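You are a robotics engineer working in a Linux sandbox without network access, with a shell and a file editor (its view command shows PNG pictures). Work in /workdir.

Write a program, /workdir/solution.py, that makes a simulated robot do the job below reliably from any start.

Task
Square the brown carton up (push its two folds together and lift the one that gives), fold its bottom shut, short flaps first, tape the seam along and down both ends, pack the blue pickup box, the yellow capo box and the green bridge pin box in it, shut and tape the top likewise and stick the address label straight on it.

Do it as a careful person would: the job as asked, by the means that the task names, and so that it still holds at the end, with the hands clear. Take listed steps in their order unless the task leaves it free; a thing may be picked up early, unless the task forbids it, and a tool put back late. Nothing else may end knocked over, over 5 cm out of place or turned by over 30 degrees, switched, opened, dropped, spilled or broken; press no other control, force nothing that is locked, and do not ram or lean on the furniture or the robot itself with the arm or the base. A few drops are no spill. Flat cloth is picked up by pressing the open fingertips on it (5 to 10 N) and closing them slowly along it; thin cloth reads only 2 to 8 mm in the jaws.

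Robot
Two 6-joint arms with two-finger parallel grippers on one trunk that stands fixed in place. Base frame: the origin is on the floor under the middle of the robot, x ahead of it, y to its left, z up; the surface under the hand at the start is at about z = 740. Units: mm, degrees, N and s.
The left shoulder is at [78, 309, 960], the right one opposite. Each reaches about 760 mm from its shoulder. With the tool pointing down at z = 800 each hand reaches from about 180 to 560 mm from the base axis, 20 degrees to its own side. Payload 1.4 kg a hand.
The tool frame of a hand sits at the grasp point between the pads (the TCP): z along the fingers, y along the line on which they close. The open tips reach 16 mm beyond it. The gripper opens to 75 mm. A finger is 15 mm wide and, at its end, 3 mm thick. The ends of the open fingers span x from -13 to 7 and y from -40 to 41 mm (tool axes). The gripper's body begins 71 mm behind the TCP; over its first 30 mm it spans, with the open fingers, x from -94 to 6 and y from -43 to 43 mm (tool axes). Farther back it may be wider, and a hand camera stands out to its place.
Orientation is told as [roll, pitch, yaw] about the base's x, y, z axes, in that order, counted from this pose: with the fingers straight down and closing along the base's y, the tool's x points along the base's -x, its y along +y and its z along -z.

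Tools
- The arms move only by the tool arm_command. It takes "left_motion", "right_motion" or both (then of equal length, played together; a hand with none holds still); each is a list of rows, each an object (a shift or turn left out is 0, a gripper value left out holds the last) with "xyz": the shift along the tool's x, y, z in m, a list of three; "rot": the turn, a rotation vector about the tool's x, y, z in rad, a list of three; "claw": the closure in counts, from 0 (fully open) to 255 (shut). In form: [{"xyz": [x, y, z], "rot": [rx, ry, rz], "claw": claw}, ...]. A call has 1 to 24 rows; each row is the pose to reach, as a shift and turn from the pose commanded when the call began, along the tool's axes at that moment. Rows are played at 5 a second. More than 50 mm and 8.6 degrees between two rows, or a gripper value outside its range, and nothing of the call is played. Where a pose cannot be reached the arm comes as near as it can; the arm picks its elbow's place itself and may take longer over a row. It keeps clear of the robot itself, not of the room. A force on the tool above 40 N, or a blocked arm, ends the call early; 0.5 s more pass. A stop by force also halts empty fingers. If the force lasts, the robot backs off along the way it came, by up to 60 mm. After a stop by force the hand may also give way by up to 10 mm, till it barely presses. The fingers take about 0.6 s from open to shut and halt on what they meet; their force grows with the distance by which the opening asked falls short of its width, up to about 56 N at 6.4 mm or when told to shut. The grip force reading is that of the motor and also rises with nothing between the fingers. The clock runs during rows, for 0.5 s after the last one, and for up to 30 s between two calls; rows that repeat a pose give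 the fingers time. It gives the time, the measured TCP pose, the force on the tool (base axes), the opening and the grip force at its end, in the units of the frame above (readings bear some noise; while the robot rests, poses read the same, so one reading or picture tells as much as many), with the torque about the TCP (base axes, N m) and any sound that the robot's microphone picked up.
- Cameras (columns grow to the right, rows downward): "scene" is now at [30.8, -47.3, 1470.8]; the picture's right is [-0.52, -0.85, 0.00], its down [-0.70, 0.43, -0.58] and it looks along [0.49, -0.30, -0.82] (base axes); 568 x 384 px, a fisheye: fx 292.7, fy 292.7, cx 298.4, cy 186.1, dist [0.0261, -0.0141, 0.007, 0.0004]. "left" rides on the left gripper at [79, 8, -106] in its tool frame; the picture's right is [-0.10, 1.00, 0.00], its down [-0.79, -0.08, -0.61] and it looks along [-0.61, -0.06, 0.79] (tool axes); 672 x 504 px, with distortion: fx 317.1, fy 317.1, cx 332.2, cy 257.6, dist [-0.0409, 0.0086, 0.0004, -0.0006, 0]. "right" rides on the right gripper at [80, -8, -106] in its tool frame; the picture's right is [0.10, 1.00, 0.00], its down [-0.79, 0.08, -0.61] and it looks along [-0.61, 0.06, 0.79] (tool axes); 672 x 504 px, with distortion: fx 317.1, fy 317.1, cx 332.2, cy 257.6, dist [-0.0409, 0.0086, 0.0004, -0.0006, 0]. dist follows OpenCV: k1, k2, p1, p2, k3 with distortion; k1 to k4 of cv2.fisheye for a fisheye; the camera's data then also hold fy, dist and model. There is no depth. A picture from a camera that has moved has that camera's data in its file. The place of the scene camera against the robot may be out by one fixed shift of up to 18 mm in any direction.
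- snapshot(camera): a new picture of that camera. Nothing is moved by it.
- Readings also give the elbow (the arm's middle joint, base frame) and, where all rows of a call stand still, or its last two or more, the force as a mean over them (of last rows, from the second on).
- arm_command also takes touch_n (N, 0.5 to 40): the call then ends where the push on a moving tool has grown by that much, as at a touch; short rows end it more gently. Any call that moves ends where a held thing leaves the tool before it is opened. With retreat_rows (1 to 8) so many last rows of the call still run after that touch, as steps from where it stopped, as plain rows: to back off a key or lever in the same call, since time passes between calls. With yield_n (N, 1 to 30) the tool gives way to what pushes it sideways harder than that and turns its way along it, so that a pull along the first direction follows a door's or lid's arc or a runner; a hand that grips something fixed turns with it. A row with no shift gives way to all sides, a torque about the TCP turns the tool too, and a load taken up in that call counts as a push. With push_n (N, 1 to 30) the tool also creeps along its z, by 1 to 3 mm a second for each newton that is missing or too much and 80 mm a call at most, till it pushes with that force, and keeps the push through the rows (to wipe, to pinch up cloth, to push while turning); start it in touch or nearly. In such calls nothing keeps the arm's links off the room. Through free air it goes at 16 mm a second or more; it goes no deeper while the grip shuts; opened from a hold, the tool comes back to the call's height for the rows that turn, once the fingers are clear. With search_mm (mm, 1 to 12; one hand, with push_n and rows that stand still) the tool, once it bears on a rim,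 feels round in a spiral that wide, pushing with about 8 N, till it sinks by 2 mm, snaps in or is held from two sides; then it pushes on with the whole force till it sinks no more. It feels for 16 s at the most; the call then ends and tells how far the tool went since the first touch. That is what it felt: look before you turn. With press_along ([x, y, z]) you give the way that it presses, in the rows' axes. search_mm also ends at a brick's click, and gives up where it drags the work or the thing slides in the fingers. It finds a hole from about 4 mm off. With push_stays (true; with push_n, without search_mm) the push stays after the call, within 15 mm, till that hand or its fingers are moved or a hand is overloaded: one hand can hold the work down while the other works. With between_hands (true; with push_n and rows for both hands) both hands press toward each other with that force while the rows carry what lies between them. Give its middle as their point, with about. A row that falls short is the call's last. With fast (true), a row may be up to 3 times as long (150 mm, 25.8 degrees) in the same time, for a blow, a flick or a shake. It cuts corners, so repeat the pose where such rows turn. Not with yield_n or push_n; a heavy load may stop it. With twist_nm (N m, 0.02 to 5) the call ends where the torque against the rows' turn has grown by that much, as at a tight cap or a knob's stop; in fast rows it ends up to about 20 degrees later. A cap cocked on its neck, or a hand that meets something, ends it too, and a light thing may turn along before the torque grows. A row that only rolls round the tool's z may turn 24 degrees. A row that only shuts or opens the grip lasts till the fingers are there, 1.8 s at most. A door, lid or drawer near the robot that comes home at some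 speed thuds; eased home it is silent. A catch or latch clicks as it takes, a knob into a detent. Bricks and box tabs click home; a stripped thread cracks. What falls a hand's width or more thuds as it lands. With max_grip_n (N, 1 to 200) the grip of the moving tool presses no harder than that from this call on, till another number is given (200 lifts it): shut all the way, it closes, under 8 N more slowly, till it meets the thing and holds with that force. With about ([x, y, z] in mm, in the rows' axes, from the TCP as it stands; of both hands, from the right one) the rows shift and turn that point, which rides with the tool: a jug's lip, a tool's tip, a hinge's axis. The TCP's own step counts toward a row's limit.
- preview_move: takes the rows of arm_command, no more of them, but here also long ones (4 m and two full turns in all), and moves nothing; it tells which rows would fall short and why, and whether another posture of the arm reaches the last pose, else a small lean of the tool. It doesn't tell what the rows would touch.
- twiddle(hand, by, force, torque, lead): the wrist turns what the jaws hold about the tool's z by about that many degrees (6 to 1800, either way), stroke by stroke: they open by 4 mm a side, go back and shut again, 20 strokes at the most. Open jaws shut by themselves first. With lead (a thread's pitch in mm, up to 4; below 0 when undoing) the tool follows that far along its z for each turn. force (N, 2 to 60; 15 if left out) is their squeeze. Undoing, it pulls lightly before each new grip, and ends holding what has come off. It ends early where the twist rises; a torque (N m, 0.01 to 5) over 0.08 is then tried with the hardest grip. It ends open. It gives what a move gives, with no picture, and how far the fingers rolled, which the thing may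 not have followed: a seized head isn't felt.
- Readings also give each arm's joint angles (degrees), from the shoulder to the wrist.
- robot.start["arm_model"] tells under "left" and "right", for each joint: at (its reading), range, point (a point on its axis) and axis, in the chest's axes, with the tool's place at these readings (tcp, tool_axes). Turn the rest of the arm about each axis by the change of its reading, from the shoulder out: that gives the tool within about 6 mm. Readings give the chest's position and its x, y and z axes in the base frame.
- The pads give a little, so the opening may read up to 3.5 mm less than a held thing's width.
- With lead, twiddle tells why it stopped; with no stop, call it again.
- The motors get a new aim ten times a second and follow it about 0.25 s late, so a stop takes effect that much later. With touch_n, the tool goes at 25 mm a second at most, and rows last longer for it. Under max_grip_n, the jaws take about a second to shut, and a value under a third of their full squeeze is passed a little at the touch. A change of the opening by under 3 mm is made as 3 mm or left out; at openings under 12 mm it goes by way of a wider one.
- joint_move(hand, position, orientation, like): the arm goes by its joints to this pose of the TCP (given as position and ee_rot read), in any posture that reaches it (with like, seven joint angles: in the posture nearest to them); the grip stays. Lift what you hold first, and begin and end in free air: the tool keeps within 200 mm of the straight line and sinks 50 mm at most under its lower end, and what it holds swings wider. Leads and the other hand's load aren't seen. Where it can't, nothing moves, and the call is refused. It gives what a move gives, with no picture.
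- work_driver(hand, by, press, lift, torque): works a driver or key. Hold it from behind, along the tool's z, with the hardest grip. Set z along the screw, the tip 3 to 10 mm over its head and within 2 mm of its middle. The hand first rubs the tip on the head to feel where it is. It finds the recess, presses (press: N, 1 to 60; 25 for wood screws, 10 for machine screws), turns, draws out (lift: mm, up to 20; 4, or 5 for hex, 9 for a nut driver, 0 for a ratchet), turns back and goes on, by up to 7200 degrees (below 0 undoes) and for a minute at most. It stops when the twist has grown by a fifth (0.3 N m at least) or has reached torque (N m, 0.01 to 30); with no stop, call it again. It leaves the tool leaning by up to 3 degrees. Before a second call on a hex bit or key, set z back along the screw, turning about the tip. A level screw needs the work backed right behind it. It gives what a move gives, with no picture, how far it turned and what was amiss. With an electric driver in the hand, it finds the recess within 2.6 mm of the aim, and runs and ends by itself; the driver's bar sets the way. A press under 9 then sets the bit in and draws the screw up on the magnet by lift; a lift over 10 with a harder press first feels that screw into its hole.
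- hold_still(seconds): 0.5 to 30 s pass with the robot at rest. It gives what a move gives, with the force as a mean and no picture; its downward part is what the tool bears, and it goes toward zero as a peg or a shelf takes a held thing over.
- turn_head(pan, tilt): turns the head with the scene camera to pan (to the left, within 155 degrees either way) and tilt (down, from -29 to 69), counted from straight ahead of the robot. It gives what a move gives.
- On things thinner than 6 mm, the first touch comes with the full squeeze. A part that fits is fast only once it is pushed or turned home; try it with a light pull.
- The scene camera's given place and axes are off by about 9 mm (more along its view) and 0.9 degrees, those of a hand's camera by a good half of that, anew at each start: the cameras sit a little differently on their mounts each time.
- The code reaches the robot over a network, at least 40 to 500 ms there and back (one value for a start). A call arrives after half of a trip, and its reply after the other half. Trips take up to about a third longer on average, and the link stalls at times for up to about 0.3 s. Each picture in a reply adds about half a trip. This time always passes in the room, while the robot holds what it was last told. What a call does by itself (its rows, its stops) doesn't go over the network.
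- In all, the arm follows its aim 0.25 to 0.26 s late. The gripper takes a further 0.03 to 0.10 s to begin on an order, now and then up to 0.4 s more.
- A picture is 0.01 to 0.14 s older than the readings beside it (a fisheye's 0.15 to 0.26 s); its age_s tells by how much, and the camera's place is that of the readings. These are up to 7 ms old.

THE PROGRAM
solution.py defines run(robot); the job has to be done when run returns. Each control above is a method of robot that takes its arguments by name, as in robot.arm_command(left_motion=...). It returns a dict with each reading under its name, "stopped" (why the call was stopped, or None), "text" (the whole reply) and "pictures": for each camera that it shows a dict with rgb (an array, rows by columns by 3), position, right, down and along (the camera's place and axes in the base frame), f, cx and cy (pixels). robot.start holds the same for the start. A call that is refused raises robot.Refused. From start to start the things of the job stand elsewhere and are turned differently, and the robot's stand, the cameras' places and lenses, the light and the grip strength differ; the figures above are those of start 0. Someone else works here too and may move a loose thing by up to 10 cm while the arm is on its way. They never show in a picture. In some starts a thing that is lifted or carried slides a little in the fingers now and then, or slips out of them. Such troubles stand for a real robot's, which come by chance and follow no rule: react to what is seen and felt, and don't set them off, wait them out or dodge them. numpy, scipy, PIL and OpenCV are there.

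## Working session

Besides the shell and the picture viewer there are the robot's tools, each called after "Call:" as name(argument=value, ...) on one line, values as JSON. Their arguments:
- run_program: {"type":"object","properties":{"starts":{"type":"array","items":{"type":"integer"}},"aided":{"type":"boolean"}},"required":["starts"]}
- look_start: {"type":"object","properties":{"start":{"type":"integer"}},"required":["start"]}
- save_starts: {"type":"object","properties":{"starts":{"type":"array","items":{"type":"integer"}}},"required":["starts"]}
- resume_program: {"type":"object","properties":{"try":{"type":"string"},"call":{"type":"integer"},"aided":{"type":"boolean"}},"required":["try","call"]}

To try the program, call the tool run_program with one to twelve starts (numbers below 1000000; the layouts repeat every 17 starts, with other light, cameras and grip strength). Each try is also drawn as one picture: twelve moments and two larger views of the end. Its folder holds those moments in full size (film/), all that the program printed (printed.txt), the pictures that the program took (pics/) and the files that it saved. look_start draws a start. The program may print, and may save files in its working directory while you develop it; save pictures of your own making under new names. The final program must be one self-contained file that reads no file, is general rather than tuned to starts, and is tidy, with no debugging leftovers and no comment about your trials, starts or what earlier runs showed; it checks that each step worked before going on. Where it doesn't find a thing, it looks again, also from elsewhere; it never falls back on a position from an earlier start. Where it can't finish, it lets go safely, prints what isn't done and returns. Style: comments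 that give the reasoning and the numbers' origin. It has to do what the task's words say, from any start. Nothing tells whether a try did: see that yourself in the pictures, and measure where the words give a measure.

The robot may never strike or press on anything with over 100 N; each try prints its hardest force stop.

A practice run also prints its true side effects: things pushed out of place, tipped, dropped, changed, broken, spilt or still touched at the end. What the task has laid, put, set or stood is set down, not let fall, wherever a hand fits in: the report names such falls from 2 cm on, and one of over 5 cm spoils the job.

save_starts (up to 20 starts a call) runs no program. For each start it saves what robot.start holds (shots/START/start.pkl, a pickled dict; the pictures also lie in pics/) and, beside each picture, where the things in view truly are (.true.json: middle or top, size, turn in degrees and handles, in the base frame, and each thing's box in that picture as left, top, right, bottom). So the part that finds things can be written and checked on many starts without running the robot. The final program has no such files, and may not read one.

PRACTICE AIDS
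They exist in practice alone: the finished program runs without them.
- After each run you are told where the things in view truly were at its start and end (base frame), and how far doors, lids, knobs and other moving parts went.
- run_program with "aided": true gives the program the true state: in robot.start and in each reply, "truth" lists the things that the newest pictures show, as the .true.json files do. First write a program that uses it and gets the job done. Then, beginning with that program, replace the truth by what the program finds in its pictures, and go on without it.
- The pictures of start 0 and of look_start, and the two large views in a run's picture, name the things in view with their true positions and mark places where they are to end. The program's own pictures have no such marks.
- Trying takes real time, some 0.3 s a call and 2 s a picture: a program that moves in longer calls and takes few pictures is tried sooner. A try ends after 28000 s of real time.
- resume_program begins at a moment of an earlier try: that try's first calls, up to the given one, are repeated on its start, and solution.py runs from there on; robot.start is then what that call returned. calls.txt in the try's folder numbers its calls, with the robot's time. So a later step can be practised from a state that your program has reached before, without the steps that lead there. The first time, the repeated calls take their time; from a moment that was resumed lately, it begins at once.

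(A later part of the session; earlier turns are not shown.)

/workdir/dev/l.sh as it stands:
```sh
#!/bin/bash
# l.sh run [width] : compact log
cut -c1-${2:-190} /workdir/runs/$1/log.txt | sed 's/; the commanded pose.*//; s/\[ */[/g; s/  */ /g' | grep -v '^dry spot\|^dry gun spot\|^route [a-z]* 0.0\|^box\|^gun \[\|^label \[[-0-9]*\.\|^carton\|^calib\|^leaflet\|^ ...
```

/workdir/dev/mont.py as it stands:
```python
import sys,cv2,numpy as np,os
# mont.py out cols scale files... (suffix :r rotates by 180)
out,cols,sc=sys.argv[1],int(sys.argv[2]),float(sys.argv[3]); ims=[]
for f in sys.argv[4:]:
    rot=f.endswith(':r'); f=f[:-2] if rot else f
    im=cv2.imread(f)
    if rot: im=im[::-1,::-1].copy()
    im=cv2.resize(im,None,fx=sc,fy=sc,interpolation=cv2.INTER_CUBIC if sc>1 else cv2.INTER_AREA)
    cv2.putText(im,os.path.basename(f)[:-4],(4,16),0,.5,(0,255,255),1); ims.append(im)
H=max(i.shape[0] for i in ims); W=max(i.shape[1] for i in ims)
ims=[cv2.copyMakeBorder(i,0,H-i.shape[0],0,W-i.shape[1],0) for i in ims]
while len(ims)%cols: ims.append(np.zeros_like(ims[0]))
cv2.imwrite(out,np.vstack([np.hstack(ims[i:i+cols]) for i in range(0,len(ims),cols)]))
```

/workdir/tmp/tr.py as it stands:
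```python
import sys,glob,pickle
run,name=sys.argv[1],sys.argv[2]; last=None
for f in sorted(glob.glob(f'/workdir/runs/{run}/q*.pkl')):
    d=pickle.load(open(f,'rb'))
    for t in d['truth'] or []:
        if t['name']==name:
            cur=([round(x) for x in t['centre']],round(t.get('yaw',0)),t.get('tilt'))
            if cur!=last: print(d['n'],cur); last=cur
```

```bash
cd /workdir; cat src/h_pack.py src/c_plan.py
```

```text
# ------------------------------------------------------ packing and labelling

# Each box's place: how far behind the seam it is set down, and how high above the table. The hand gets
# into the carton only near its middle, and the short flaps need 6 cm at each end to be bent over. So
# the blue box is then shoved to the near wall, and the green one goes on the yellow one.
BERTHS = {"blue pickup box": (4, 7), "yellow capo box": (16, 7), "green bridge pin box": (16, 35)}


def taking(box, pitch, roll, flip, along=0):
    """The pose at which a hand holds a box across its width, by its upper 13 mm, so far toward the camera's side."""
    return tip_at(box.at(-along * cosd(flip), z=box.half[2] - 13), box.R @ rot_z(flip) @ rpy(roll, pitch, 0))


def span(box, flip):
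    """The opening at which the jaws meet a box; turned against it, they do so with the edges of their 15 mm."""
    return (2 * box.half[1] + 15 * abs(sind(flip))) / abs(cosd(flip))


def over(pose):
    """The place from which a hand comes down to a box: above it, and a little back along its fingers."""
    return pose.shifted(55 * unit(Z - pose.R[:, 2]))


def box_balls(box, tool):
    """Balls round a box, in the frame of the tool that holds it."""
    inner = np.array(list(itertools.product((-1, 0, 1), (-1, 1), (-1, 1)))) * (box.half - 8)
    return np.column_stack([(box.p + inner @ box.R.T - tool.p) @ tool.R, np.full(len(inner), 10)])


def shows_inside(views, carton, name):
    """Whether a box's colour shows on a patch of the carton's floor as large as half of its smallest side."""
    cells = np.stack(np.mgrid[-105:106:5, -25:-24, -70:71:5], -1).reshape(-1, 3) @ carton.R.T + carton.middle
    area = max(25 * (view.sees(cells, carton.blocks()) * sample(view.paint(name.split()[0]), view.pixels(cells))).sum() for view in views)
    DEV.note('inside', name, round(area))  #dev
    return area > np.prod(BOXES[name][1:]) / 2


class Packer(Taper):
    """The steps with the boxes and the label."""

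    def taking_ease(self, arm, box, how, around):
        take = taking(box, *how)
        return ease(self.shape(arm, span(box, how[2]) + 14), [(take, around), (over(take), around)], -1)

    def pick(self, arm, name, how):
        def recheck(views):
            box = find_box(views, name, self.carton.blocks() + self.things([name]), self.boxes[name])
            if not box or np.linalg.norm(box.p - self.boxes[name].p) > 20 or abs(box.half - self.boxes[name].half).any():
                raise Trouble(f"the {name} is not where it was")
            self.boxes[name] = box
            DEV.watched(self, name)  #dev

        width = span(self.boxes[name], how[2])
        self.approach(lambda: {arm: over(taking(self.boxes[name], *how))}, {arm: width + 14}, recheck)
        box = self.boxes[name]
        take = taking(box, *how)
        self.body.move({arm: take}, speed=60)
        self.seize(arm, name, 2 * box.half[1] - 6, width + 4, max_grip_n=30)
        del self.boxes[name]
        arm.load, self.carried = box_balls(box, take), (name, box, take)
        self.body.move({arm: over(take)}, speed=80)

    def put(self, arm, pose, up):
        """Sets down the box in a hand that is at pose + up, and goes back there."""
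        body, (name, box, take) = self.body, self.carried
        body.move({arm: pose.shifted(up * 14 / up[2])}, speed=70)
        DEV.note('above', arm.pose.p - arm.goal.p)  #dev
        if arm.pose.apart(arm.goal)[0] > 14:
            body.move({arm: pose.shifted(up)}, speed=70)
            raise Trouble(f"something is in the way of the {name}")
        body.settle(arm, within=2)
        body.move({arm: pose.shifted(-2 * Z)}, speed=25)
        DEV.note('down', arm.pose.p - arm.goal.p)  #dev
        turned, arm.load = pose.R @ take.R.T, None
        self.boxes[name] = Block(pose.p + turned @ (box.p - take.p), rot_z(yaw_of(turned @ box.R)), 2 * box.half)
        body.grip({arm: max(2 * box.half[1], arm.width + 3) + 7}, max_grip_n=200)
        body.move({arm: pose.shifted(up)}, speed=80)

    def relay(self, name, zone=()):
        """Moves a box to where the right hand can take it from straight above; or else just out of a zone."""
        box, around = self.boxes[name], self.around(without=[name])
        others = Obstacles([*self.things([name]), *self.carton.blocks(), *zone])

        def spots():
            grid = itertools.product(range(int(max(self.front + 55, 240)), 520, 20), range(-130, int(self.border) - 55, 20), range(0, 180, 30))
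            for x, y, yaw in sorted(grid, key=lambda place: np.hypot(place[0] - 330, place[1])):
                spot = Block([x, y, box.p[2]], rot_z(yaw), 2 * box.half)
                if others.gaps(spot.skin())[1:].min() > 18:
                    handy = max(self.taking_ease(self.right, spot, (8, 0, flip, 12), around) for flip in (0, 180))
                    if handy > 0.6 or zone:
                        yield np.hypot(x - 330, y) / 300 + (1 - handy) / 4, spot

        grasps, options = [], []
        # A hand that is rolled by more than 16 degrees misses the upper edge of the flattest box.
        for arm, pitch, roll, flip, twist in itertools.product(self.body.arms, range(-60, 61, 10), (0, 8, -8, 16, -16), (0, 180), (0, 14, -14, 26, -26)):
            found = self.taking_ease(arm, box, (pitch, roll, flip + twist), around) if span(box, twist) < OPEN - 10 else -1
            if found > -0.5:
                grasps.append((1 - found + abs(pitch) / 100 + abs(roll) / 25 + abs(twist) / 35, arm, (pitch, roll, flip + twist)))
        places = list(itertools.islice(spots(), 40))
        for cost, arm, how in sorted(grasps, key=lambda grasp: grasp[0])[:30]:
            shape = self.shape(arm, span(box, how[2]) + 7)
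            for (far, spot), turned in itertools.product(places, (0, 180)):
                put = taking(spot, how[0], 0, how[2] + turned)
                options.append((cost + far, shape, [(put.shifted(up * Z), around) for up in (0, 55)], (arm, how, put)))
        arm, how, put = best_of(options, "move the " + name)
        DEV.note('dry', arm.name, how, put.p)  #dev
        self.pick(arm, name, how)
        self.travel({arm: put.shifted(55 * Z)})
        self.put(arm, put, 55 * Z)

    def contents(self):
        """The boxes in the carton."""
        carton = self.carton
        return {name: Block(carton.middle + carton.R @ box.p, carton.R @ box.R, 2 * box.half) for name, box in self.packed.items()}

    def behind_seam(self, box):
        """How far the middle of a box, and its farthest corner, lie behind the seam."""
        depths = (box.skin() - self.carton.middle) @ np.cross(self.carton.way, Z)
        return depths.mean(), depths.max()

    def over_carton(self):
        """The right hand's pose for looking into the carton, with the camera toward its right end."""
        return tip_at(self.carton.middle + 150 * Z, leaning(np.cross(self.carton.way, Z), 3, -self.carton.way))

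    def look_inside(self, name, near):
        """Finds a box in the carton, and counts it as packed if it is there."""
        self.travel({self.right: self.over_carton()}, {self.right: 0}, exact=False)
        views = self.glance(self.right)
        self.recheck_carton(views, False)
        carton, others = self.carton, [box for other, box in self.contents().items() if other != name]
        box = find_box(views, name, carton.blocks() + others, near, near.p[2] - near.half[2])
        self.packed.pop(name, None)
        if not box or (abs((box.p - carton.middle) @ carton.R) > [LONG / 2, TALL / 2, WIDE / 2]).any():
            box = near if shows_inside(views, carton, name) else None
        if box:
            self.packed[name] = Block((box.p - carton.middle) @ carton.R, carton.R.T @ box.R, 2 * box.half)
            self.boxes.pop(name, None)
        DEV.watched(self, name)  #dev

    def pack(self, name, choosy):
        """Sets a box down in the carton, lengthwise and midway between its ends; or first fetches it.

        The hand is nearly as long and as wide as the carton. Leaning a little toward the robot, it keeps
        its wrist off the far flap.
        """
        arm, box, (lane, floor) = self.right, self.boxes.get(name), BERTHS[name]
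        if not box or (abs((box.p - self.carton.middle) @ self.carton.R) < [LONG / 2, TALL, WIDE / 2]).all():
            # It has slipped from the hand, maybe into the carton.
            self.look_inside(name, box or Block(self.carton.middle - 30 * Z, axes(Z, self.carton.way), BOXES[name]))
            if name not in self.packed:
                raise Trouble(f"the {name} is not to be seen")
            return

        def berth(how, lean, sense, lane):
            """The hand's pose with the box in place, and the way up from there."""
            way, far, tilt = self.carton.way, np.cross(self.carton.way, Z), turn(-lean * self.carton.way)
            edge = self.carton.middle + (lane - box.half[1]) * far + (floor - FACE) * Z
            tilted = Block(edge + tilt @ (box.half[1] * far + box.half[2] * Z), tilt @ axes(Z, sense * way), 2 * box.half)
            return taking(tilted, *how), (TALL + FLAP + 25 - floor) * Z + (1.4 * lean - lane) * far

        shape, around, options = self.shape(arm, 2 * box.half[1] + 7), self.around(without=[name]), []
        inside = Obstacles([*self.carton.blocks(), *self.contents().values()])
        for pitch, flip, along in itertools.product((8, 0), (0, 180), (0, 3, -3)):
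            how = (pitch, 0, flip, 2 * pitch - 4 + along)
            found = self.taking_ease(arm, box, how, around)
            for lean, sense, aside in itertools.product((3, 7, 11), (1, -1), (0, 4)) if found > (0.2 if choosy else -0.5) else ():
                put, up = berth(how, lean, sense, lane + aside)
                options.append((lean / 100 + abs(along) / 50 + aside / 50 + (1 - found) / 2, shape,
                                [(put.shifted(t * up), inside) for t in (0, 1, 0.3, 0.6)], (how, lean, sense, lane + aside)))
        try:
            way = best_of(options, "pack the " + name, -0.25 if choosy else -1.2)
        except Unreachable:
            return self.relay(name)
        self.pick(arm, name, way[0])
        self.approach(lambda: {arm: Pose.shifted(*berth(*way))}, None)
        self.put(arm, *berth(*way))
        self.look_inside(name, self.boxes[name])

    def shove(self, name):
        """Pushes a box in the carton against its near wall, and 4 mm on, for the arm's give."""
        body, arm, way = self.body, self.right, self.carton.way
        self.look_inside(name, self.contents()[name])
        if name not in self.packed:
            return
        box, far = self.contents()[name], np.cross(way, Z)
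        middle, back = self.behind_seam(box)
        behind, end = min(back + 17, 52), 2 * box.half[1] - WIDE / 2 + 4

        def tips(w, up):
            lean = np.interp(w, (-10, 47), (3, 15))     # so the hand's body keeps to the middle
            return tip_at(self.carton.middle + w * far + 4 * way + (box.p[2] + box.half[2] + up - self.carton.middle[2]) * Z, leaning(far, lean, -way))

        body.move({arm: [Pose(tips(0.45 * behind, 110).p, tips(0.45 * behind, 0).R), tips(behind, 15), tips(behind, -12)]}, speed=60)
        body.move({arm: [tips((behind + end) / 2, -12).pushing(-0.4 * far), tips(end, -12).pushing(-0.7 * far)]}, speed=40)
        body.settle(arm, within=3)
        body.move({arm: [tips(end + 8, 10), tips(0, 160)]}, speed=80)
        self.look_inside(name, Block(box.p + (box.half[1] - WIDE / 2 + 2 - middle) * far, box.R, 2 * box.half))

    # ---------------------------------------------------------------- the label

    def dab(self, s, up, force, lean, heading, spin):
        """The right hand's pose with its shut fingertips on the seam."""
        way = self.carton.way
        spot = self.carton.middle + s * way + (FACE + up) * Z
        return touching(spot, -Z, leaning(rot_z(heading) @ way, lean, -way) @ rot_z(spin)).pushing(-force * Z, spot)

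    def dabbing(self, places, other=None):
        shape, around = self.shape(self.right, 0), self.around(other=other)
        return best_of([(abs(how[0] - 25) / 100 + abs(how[1]) / 200, shape, [(self.dab(*place, *how), around) for place in places], how)
                        for how in itertools.product((15, 25, 35, 45), range(-90, 31, 30), range(-180, 180, 45))], "press the label on")

    def press(self, places, how):
        """Presses on the seam at each place in turn, and stays on the last; wiping would drag the carton along."""
        body, arm = self.body, self.right
        for k, s in enumerate(places):
            body.move({arm: [self.dab(s, 14, 0, *how) for s in places[max(k - 1, 0):k + 1]]}, speed=60)
            body.move({arm: [self.dab(s, 0, force, *how) for force in (0, 6)]}, speed=20)

    def stick_label(self):
        """Pulls the label off its feeder by the free end, and lays it along the seam, where the right hand presses it on."""
        body, left, right = self.body, self.left, self.right
        if not self.label:
            raise Trouble("the label is not to be seen")

        def pinch(spot, along, heading, dip, flip):
            """The left hand's pose on a label that runs along this way from the spot."""
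            across = unit(np.cross(along, Z))
            R = np.column_stack([across, along, np.cross(across, along)]) @ rot_z(heading)
            return tip_at(spot, axes(cosd(dip) * R[:, 1] - sind(dip) * R[:, 2], flip * R[:, 0]))

        def grasp(depth, up, *how):
            return pinch(self.label.at(y=depth - self.label.half[1], z=up), self.label.R[:, 1], *how)

        def lay(s, up, tilt, *how):
            way = self.carton.way
            return pinch(self.carton.middle + s * way + (FACE + up) * Z, -cosd(tilt) * way - sind(tilt) * Z, *how)

        def recheck(views):
            label = find_label(views, self.carton.blocks(), self.label)
            if not label or np.linalg.norm(label.p - self.label.p) > 20:
                raise Trouble("the label is not where it was")
            self.label = label
            DEV.watched(self, 'label')  #dev

        shape, around, options = self.shape(left, 26), self.around(without=["label"]), []
        for hold in itertools.product((0, 12, -12, 24, -24, 36, -36), (12, 20, 28), (1, -1)):
            options.append((abs(hold[0]) / 60 + hold[1] / 50, shape, [(grasp(*step, *hold), around) for step in ((14, 0), (-30, 0), (-75, 30))] +
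                            [(lay(43, up, tilt, *hold), Obstacles([])) for up, tilt in ((10, 15), (110, -2))], hold))
        hold = best_of(options, "take the label")
        how = self.dabbing(((-120, 70, 0), (-40, 0, 6), (0, 0, 6)), (self.shape(left, 26), lay(43, 12, 15, *hold), lay(43, 110, -2, *hold)))
        self.travel({right: self.dab(-120, 70, 0, *how)}, {right: 0})
        self.approach(lambda: {left: grasp(-30, 0, *hold)}, {left: 26}, recheck)
        body.move({left: grasp(14, 0, *hold)}, speed=40)
        body.settle(left)
        body.grip({left: 0})
        body.move({left: [grasp(depth, up, *hold) for depth, up in ((0, 4), (-30, 12), (-75, 30))]}, speed=30)
        # The label droops by 28 degrees; the hand dips with it as it sinks, so that the free end touches first.
        left.load = np.array([[0, 0, TIP + 50, 30], [0, 0, TIP + 90, 45.0]])
        self.approach(lambda: {left: lay(43, 110, -2, *hold)}, None, lambda views: self.recheck_carton(views, False))
        left.load = None
        DEV.in_hand(self, 'label')  #dev
        for up, tilt in ((70, 3), (45, 8), (25, 12), (13, 15)):
            body.move({left: lay(43, up, tilt, *hold)}, speed=25)
            body.settle(left)
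        body.move({right: self.dab(-40, 40, 0, *how)}, speed=60)
        self.press((-40, -12), how)
        body.grip({left: 12})
        body.move({left: [lay(80, 16, 15, *hold), lay(130, 60, 15, *hold)]}, speed=25)
        body.move({right: [self.dab(-12, up, 0, *how) for up in (0, 60)]}, speed=60)

    def smooth_label(self):
        """Presses the label down along all of its length."""
        middle = (self.stuck.p - self.carton.middle) @ self.carton.way
        how = self.dabbing([(middle + s, up, force) for s in (-50, 50) for up, force in ((0, 6), (50, 0))])
        self.travel({self.right: self.dab(middle - 50, 50, 0, *how)}, {self.right: 0})
        self.press(middle + np.linspace(-50, 50, 6), how)
        self.body.move({self.right: [self.dab(middle + 50, up, 0, *how) for up in (0, 50)]}, speed=60)
        self.smoothed = True


# ------------------------------------------------------ keeping clear of things

class Block:
    """A box-shaped piece of the room."""

    def __init__(self, centre, R, size):
        self.p, self.R, self.half = np.array(centre, float), R, np.array(size, float) / 2

    def at(self, x=0.0, y=0.0, z=0.0):
        return self.p + self.R @ [x, y, z]

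    def skin(self):
        """Its corners, and the middles of its edges and faces."""
        return self.p + (np.sign(BALL) * self.half) @ self.R.T


ROOM = [Block([600, 0, TABLE - 200], np.eye(3), [2000, 3000, 400]),     # the table's plane
        Block([20, 0, 790], np.eye(3), [254, 760, 204]),                # the deck that bears the arms
        Block([0, 0, 1000], np.eye(3), [90, 150, 1000])]                # the head's mast
DECK = ROOM[1]
LENS = 20       # the radius of a hand's camera


def hand_shape(width):
    """Balls (x, y, z, radius) in the tool frame that stand for the fingers, palm, motor and camera."""
    balls = []
    for side in (1, -1):
        end, root = finger_points(width, side).reshape(2, 4, 3)
        for t in (0, 0.15, 0.33, 0.55, 0.78, 1):
            corners = end + t * (root - end)
            balls += [[*p, 0] for p in corners]
            if t > 0.3:
                balls += [[*(corners[0] + corners[2]) / 2, 0], [*(corners[1] + corners[3]) / 2, 0]]
    balls += [[x, y, -82, 14] for x in (-82, -44, -6) for y in (-33, 0, 33)]
    balls += [[-44, 0, z, 34] for z in (-115, -140)] + [[5, 0, -140, 10], [30, 0, -132, 10], [55, 0, -124, 10], [84, 0, -116, LENS]]
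    return np.array(balls, float)


class Shape:
    """An arm with its hand at one opening and what it carries (balls in the tool frame)."""

    def __init__(self, arm, width, load=None):
        self.arm, self.balls = arm, hand_shape(width)
        # The fingertips may touch; farther back, more room is wanted, up to 12 mm.
        self.want = np.clip(0.2 * (TIP - self.balls[:, 2]) - 3, -3, 12)
        if load is not None:
            self.balls, self.want = np.vstack([self.balls, load]), np.r_[self.want, np.zeros(len(load))]
        self.want = np.r_[self.want, [5] * 11]      # for the wrist and the forearm

    def spheres(self, pose, as_told=False):
        """Middles and radii of the balls of the hand, its load, the wrist and the forearm, and their room to the other arm.

        as_told gives them as the robot itself reckons them: at the commanded pose, and uncalibrated. It keeps
        its wrists and forearms 4 cm from the other arm. A true forearm is that much wider than its tube, too.
        """
        q = self.arm.joints_for(pose)
        if as_told:
            joints, along, pose = self.arm.chain(q + self.arm.wind_up(pose, q))
        else:
            joints, along, _ = self.arm.chain(q + self.arm.offset)
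            joints = joints + self.arm.shift
        elbow, wrist, swivel = joints[2:5]
        back = -self.arm.side * along[4]        # the side on which the swivel's motor stands out
        tube = turn(atan2d(FOREARM[2], FOREARM[0]) * along[3]) @ unit(wrist - elbow)
        limb = np.array([[*swivel, 36], [*swivel + 45 * back, 36], [*swivel + 72 * back, 38], [*wrist, 40],
                         [*(wrist + swivel) / 2 + 25 * back, 36], [*wrist - 45 * tube, 35],
                         *([*wrist - mm * tube, 35] for mm in (90, 135, 180, 225)), [*elbow, 44]])
        return (np.vstack([pose.p + self.balls[:, :3] @ pose.R.T, limb[:, :3]]), np.r_[self.balls[:, 3], limb[:, 3]],
                np.repeat((-np.inf, 40, 40) if as_told else (6, 6, 48), (len(self.balls), 6, 5)))


class Obstacles:
    """Blocks to keep clear of, and the other arm: its shape, followed by one or more poses."""

    def __init__(self, blocks, other=None):
        self.p, self.R, self.half = stacked(ROOM + list(blocks))
        self.other = other and {told: [np.concatenate(part) for part in zip(*(other[0].spheres(pose, told) for pose in other[1:]))]
                                for told in (False, True)}

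    def gaps(self, points, which=slice(None)):
        """How far each point is from each block (the table comes first); below 0 within."""
        out = abs((points - self.p[which, None]) @ self.R[which]) - self.half[which, None]
        return np.linalg.norm(np.maximum(out, 0), axis=2) + np.minimum(out.max(2), 0)

    def spare(self, shape, pose):
        """Millimetres of room beyond what is wanted, where it is least."""
        def to_other(points, radii, room, as_told):
            if not self.other:
                return np.inf
            middles, sizes, its_room = self.other[as_told]
            return (cdist(points, middles) - sizes - np.maximum(room[:, None], its_room)).min(1) - radii

        true, told = shape.spheres(pose), shape.spheres(pose, True)
        gap = np.minimum(self.gaps(true[0]).min(0) - true[1], to_other(*true, False)) - shape.want
        # The robot itself keeps its commanded poses off its deck, the camera by a wider margin. As it
        # breaks off a move that comes nearer, a lack of that room counts threefold.
        deck = (self.gaps(told[0], slice(1, 2))[0] - told[1] - np.where(told[1] == LENS, 28, 13)).min()
        return min(gap.min(), deck, 3 * deck, np.min(to_other(*told, True)))


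def room_between(some, others):
    """The least distance between two sets of blocks, as far as their skin points tell."""
    return min(Obstacles(a).gaps(np.vstack([block.skin() for block in b]), slice(len(ROOM), None)).min()
               for a, b in ((some, others), (others, some)))


def ease(shape, stations, at_least=-np.inf):
    """How well an arm does at (pose, obstacles) stations: below 0 it can't, and 1 is ample."""
    worst = 1.0
    for pose, obstacles in stations:
        room = shape.arm.room(pose)
        worst = min(worst, room / 12, room / 2)
        if worst > at_least:
            # Since the fingertips touch, 3 mm to spare is the most that a working pose can have.
            worst = min(worst, obstacles.spare(shape, pose) / 6 + 0.6)
        if worst <= at_least:
            break
    return worst


def easiest(options):
    """Of (cost, shape, stations, answer) options, the one whose ease less its cost is greatest: its ease and answer."""
    score, best = -np.inf, (-np.inf, None)
    for cost, shape, stations, answer in sorted(options, key=lambda option: option[0]):
        if 1 - cost <= score:
            break
        found = ease(shape, stations, score + cost)
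        if found - cost > score:
            score, best = found - cost, (found, answer)
            DEV.best = shape, stations, answer  #dev
    return best


def best_of(options, what, least=-0.5):
    found, answer = easiest(options)
    DEV.chose(what, found, 0)  #dev
    if found < least:
        raise Unreachable(f"no way to {what}")
    return answer


def route(shape, obstacles, first, last):
    """Rows for a free way between two poses: the shortest clear one over up to two stops."""
    arm, chance = shape.arm, np.random.default_rng(0)
    a, b = arm.joints_for(first), arm.joints_for(last)
    ends = [min(obstacles.spare(shape, pose), 14) - 1 for pose in (first, last)]

    def stop(end, t, wide):
        """A posture near one end, or on the way, and higher up."""
        pose = arm.pose_at(a + t * (b - a)) if end is None else end
        lift = chance.uniform(0, 1.5) * Z - chance.uniform(0, 1) * pose.R[:, 2] + chance.normal(0, 0.3, 3)
        q = arm.joints_for(pose.shifted(wide * lift))
        if (q > JOINT_HIGH + 25).all():
            q = arm.joints_for(pose) + chance.normal(0, 12, 6) - [0, 15, 0, 15, 0, 0]
        return np.clip(q + chance.normal(0, wide / 25, 6), JOINT_LOW + 8, JOINT_HIGH - 8)

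    ways = [[a, b]]
    for wide in np.repeat([50, 90, 140, 200], 25):
        ways += [[a, stop(None, chance.uniform(0.2, 0.8), wide), b], [a, stop(first, 0, wide), stop(last, 1, wide), b]]
    ways.sort(key=lambda way: np.linalg.norm(np.diff(way, axis=0) * [2, 2, 2, 1, 1, 0.5], axis=1).sum())
    best = (-np.inf, None)
    for way in ways:
        poses = [first] + [Pose(at.p, at.R, last.force, last.moment) for at in map(arm.pose_at, way[1:-1])] + [last]
        rows, worst = [row for p, q in zip(poses, poses[1:]) for row in arm.swing(p, q)], 0.0
        for row in rows[len(rows) // 2:] + rows[:len(rows) // 2]:
            # Near its ends a way can't have more room than they have.
            want = min(14, *(end + (0.15 - min(end, 0) / 60) * np.linalg.norm(row.p - pose.p)
                             for end, pose in zip(ends, (first, last))))
            worst = min(worst, obstacles.spare(shape, row) - want)
            if worst <= best[0]:
                break
        if worst > best[0]:
            best = (worst, rows)
        if worst == 0:
            break
    DEV.note('route', arm.name, round(best[0], 1), len(best[1]), np.round(ends), [round(obstacles.spare(shape, r)) for r in best[1]] if min(ends) < -6 else '')  #dev
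    if best[0] < -22:
        raise Trouble(f"no free way for the {arm.name} arm")
    return best[1]
```

```bash
cd /workdir; cat dev/b.py; dev/l.sh 091_start2 150 | grep -B8 -A3 "^599 TROUBLE"; sed -n '296,308p' runs/099_start23/calls.txt;  dev/py tmp/tr.py 099_start18 "red tape gun" | head -30 | tail -18; ls runs/099_start23 | grep -v "^[qv]0"; ls runs/099_start23/film runs/099_start23/pics | head -30
```

```text
# b.py [run call] [< experiment] : build solution.py from src/*.py + dev hooks + the experiment on stdin (default: the whole job)
import sys,pickle,glob,base64
lib=''.join(open(f).read() for f in sorted(glob.glob('/workdir/src/*.py')))+open('/workdir/dev/devlib.py').read()
if len(sys.argv)>2:
    h=pickle.load(open(glob.glob(f'/workdir/runs/{sys.argv[1]}/states.pkl')[0],'rb')); n=int(sys.argv[2])
    lib=lib.replace('RESUME = None',f'RESUME = ({n}, {base64.b64encode(h[n][1])!r})')
exp='' if sys.stdin.isatty() else sys.stdin.read()
open('/workdir/solution.py','w').write(lib+(exp or 'def run(robot): dev_run(robot)\n'))
 560 yellow capo box err [-2 -2 0]
seize yellow capo box 46.8 27.0
down [1.4 -0.4 5.6]
 585 watch [419 -221 793] y-88 r90 sq88 FB90 RB90 BB90 BT3 LB90 | err [2 0 1] [0 0 0] sq0 
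== 585 pack the yellow capo box #2 (685 s)
 589 yellow capo box err [-1 0 1]
seize yellow capo box 46.9 27.8
599 STOP stopped in row 5 (right hand): the held thing left the tool
599 TROUBLE stopped in row 5 (right hand): the held thing left the tool
 615 watch [418 -222 793] y-88 r90 sq88 FB90 RB90 BB90 BT3 LB90 | err [1 0 0] [0 0 0] sq0 
== 615 pack the yellow capo box #3 (710 s)
 619 yellow capo box err [-2 0 2]
296 500.2 s arm_command
297 501.1 s arm_command
298 502.1 s arm_command
299 503.0 s arm_command
300 505.0 s arm_command
301 506.8 s arm_command
302 506.8 s snapshot
303 506.9 s snapshot
304 509.1 s arm_command
305 515.2 s arm_command
306 516.0 s arm_command
307 516.7 s arm_command
308 518.1 s arm_command
354 ([316, -54, 1037], -61, 89)
364 ([317, -60, 1103], -61, 89)
367 ([355, -614, 835], 10, 2)
371 ([357, -614, 806], 9, 3)
395 ([359, -616, 769], 9, 0)
729 ([359, -617, 769], 9, 0)
747 ([356, -634, 769], 13, 0)
781 ([533, -429, 927], 97, 92)
785 ([532, -429, 927], 98, 92)
799 ([514, -393, 930], 104, 91)
808 ([492, -356, 1015], -15, 91)
818 ([445, -281, 1001], -38, 91)
822 ([328, -78, 995], -57, 91)
827 ([314, -54, 962], -58, 90)
837 ([315, -57, 1030], -58, 91)
840 ([355, -636, 836], 12, 1)
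844 ([355, -632, 807], 13, 1)
855 ([355, -634, 769], 13, 0)
calls.txt
film
film.png
log.txt
pics
printed.txt
solution.py
states.pkl
trace.txt
runs/099_start23/film:
00_0s.png
01_42s.png
02_108s.png
03_150s.png
04_225s.png
05_283s.png
06_379s.png
07_449s.png
08_497s.png
09_578s.png
10_626s.png
11_708s.png

runs/099_start23/pics:
000_left.json
000_left.png
000_right.json
000_right.png
000_scene.json
000_scene.png
004_scene.json
004_scene.png
007_left.json
007_left.png
009_left.json
009_left.png
011_left.json
011_left.png
014_left.json
```

```bash
cd /workdir; ls runs/099_start24/v03[89]* ; python3 dev/mont.py tmp/m.png 2 0.9 runs/099_start24/v0383s.jpg runs/099_start24/v0385r.jpg runs/099_start24/v0384l.jpg runs/099_start24/v0387*.jpg 2>&1 | tail -1; cat tmp/t4.py
```

```text
runs/099_start24/v0383s.jpg
runs/099_start24/v0384l.jpg
runs/099_start24/v0385r.jpg
runs/099_start24/v0387r.jpg
runs/099_start24/v0389s.jpg
runs/099_start24/v0390l.jpg
runs/099_start24/v0391r.jpg
runs/099_start24/v0394s.jpg
runs/099_start24/v0395r.jpg
from off import *
# unrolled strip from given pictures: t4.py run n...
run=sys.argv[1]; job,views=shot(run,*map(int,sys.argv[2:]))
c=job.shut(); c,s=fit_carton(views,c,{-1,c.upper_end},job.things(),6)
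edge=LONG/2+CARD+np.pi/2*ROLLER
S=np.r_[np.arange(-edge-95,-edge,.5),np.arange(-113,113,.5),np.arange(edge,edge+95,.5)]
line=np.array([r+(ROLLER-.5)*p for r,p in (on_seam(c,s) for s in S)]); pts=line[None]+np.arange(-45,45,.5)[:,None,None]*np.cross(c.way,Z)
cv2.imwrite('tmp/m.png',np.vstack([np.clip(sample(v.rgb,v.pixels(pts))*1.4,0,255).astype(np.uint8)[...,::-1]*v.sees(pts,c.blocks())[...,None].astype(np.uint8) for v in views]))
```

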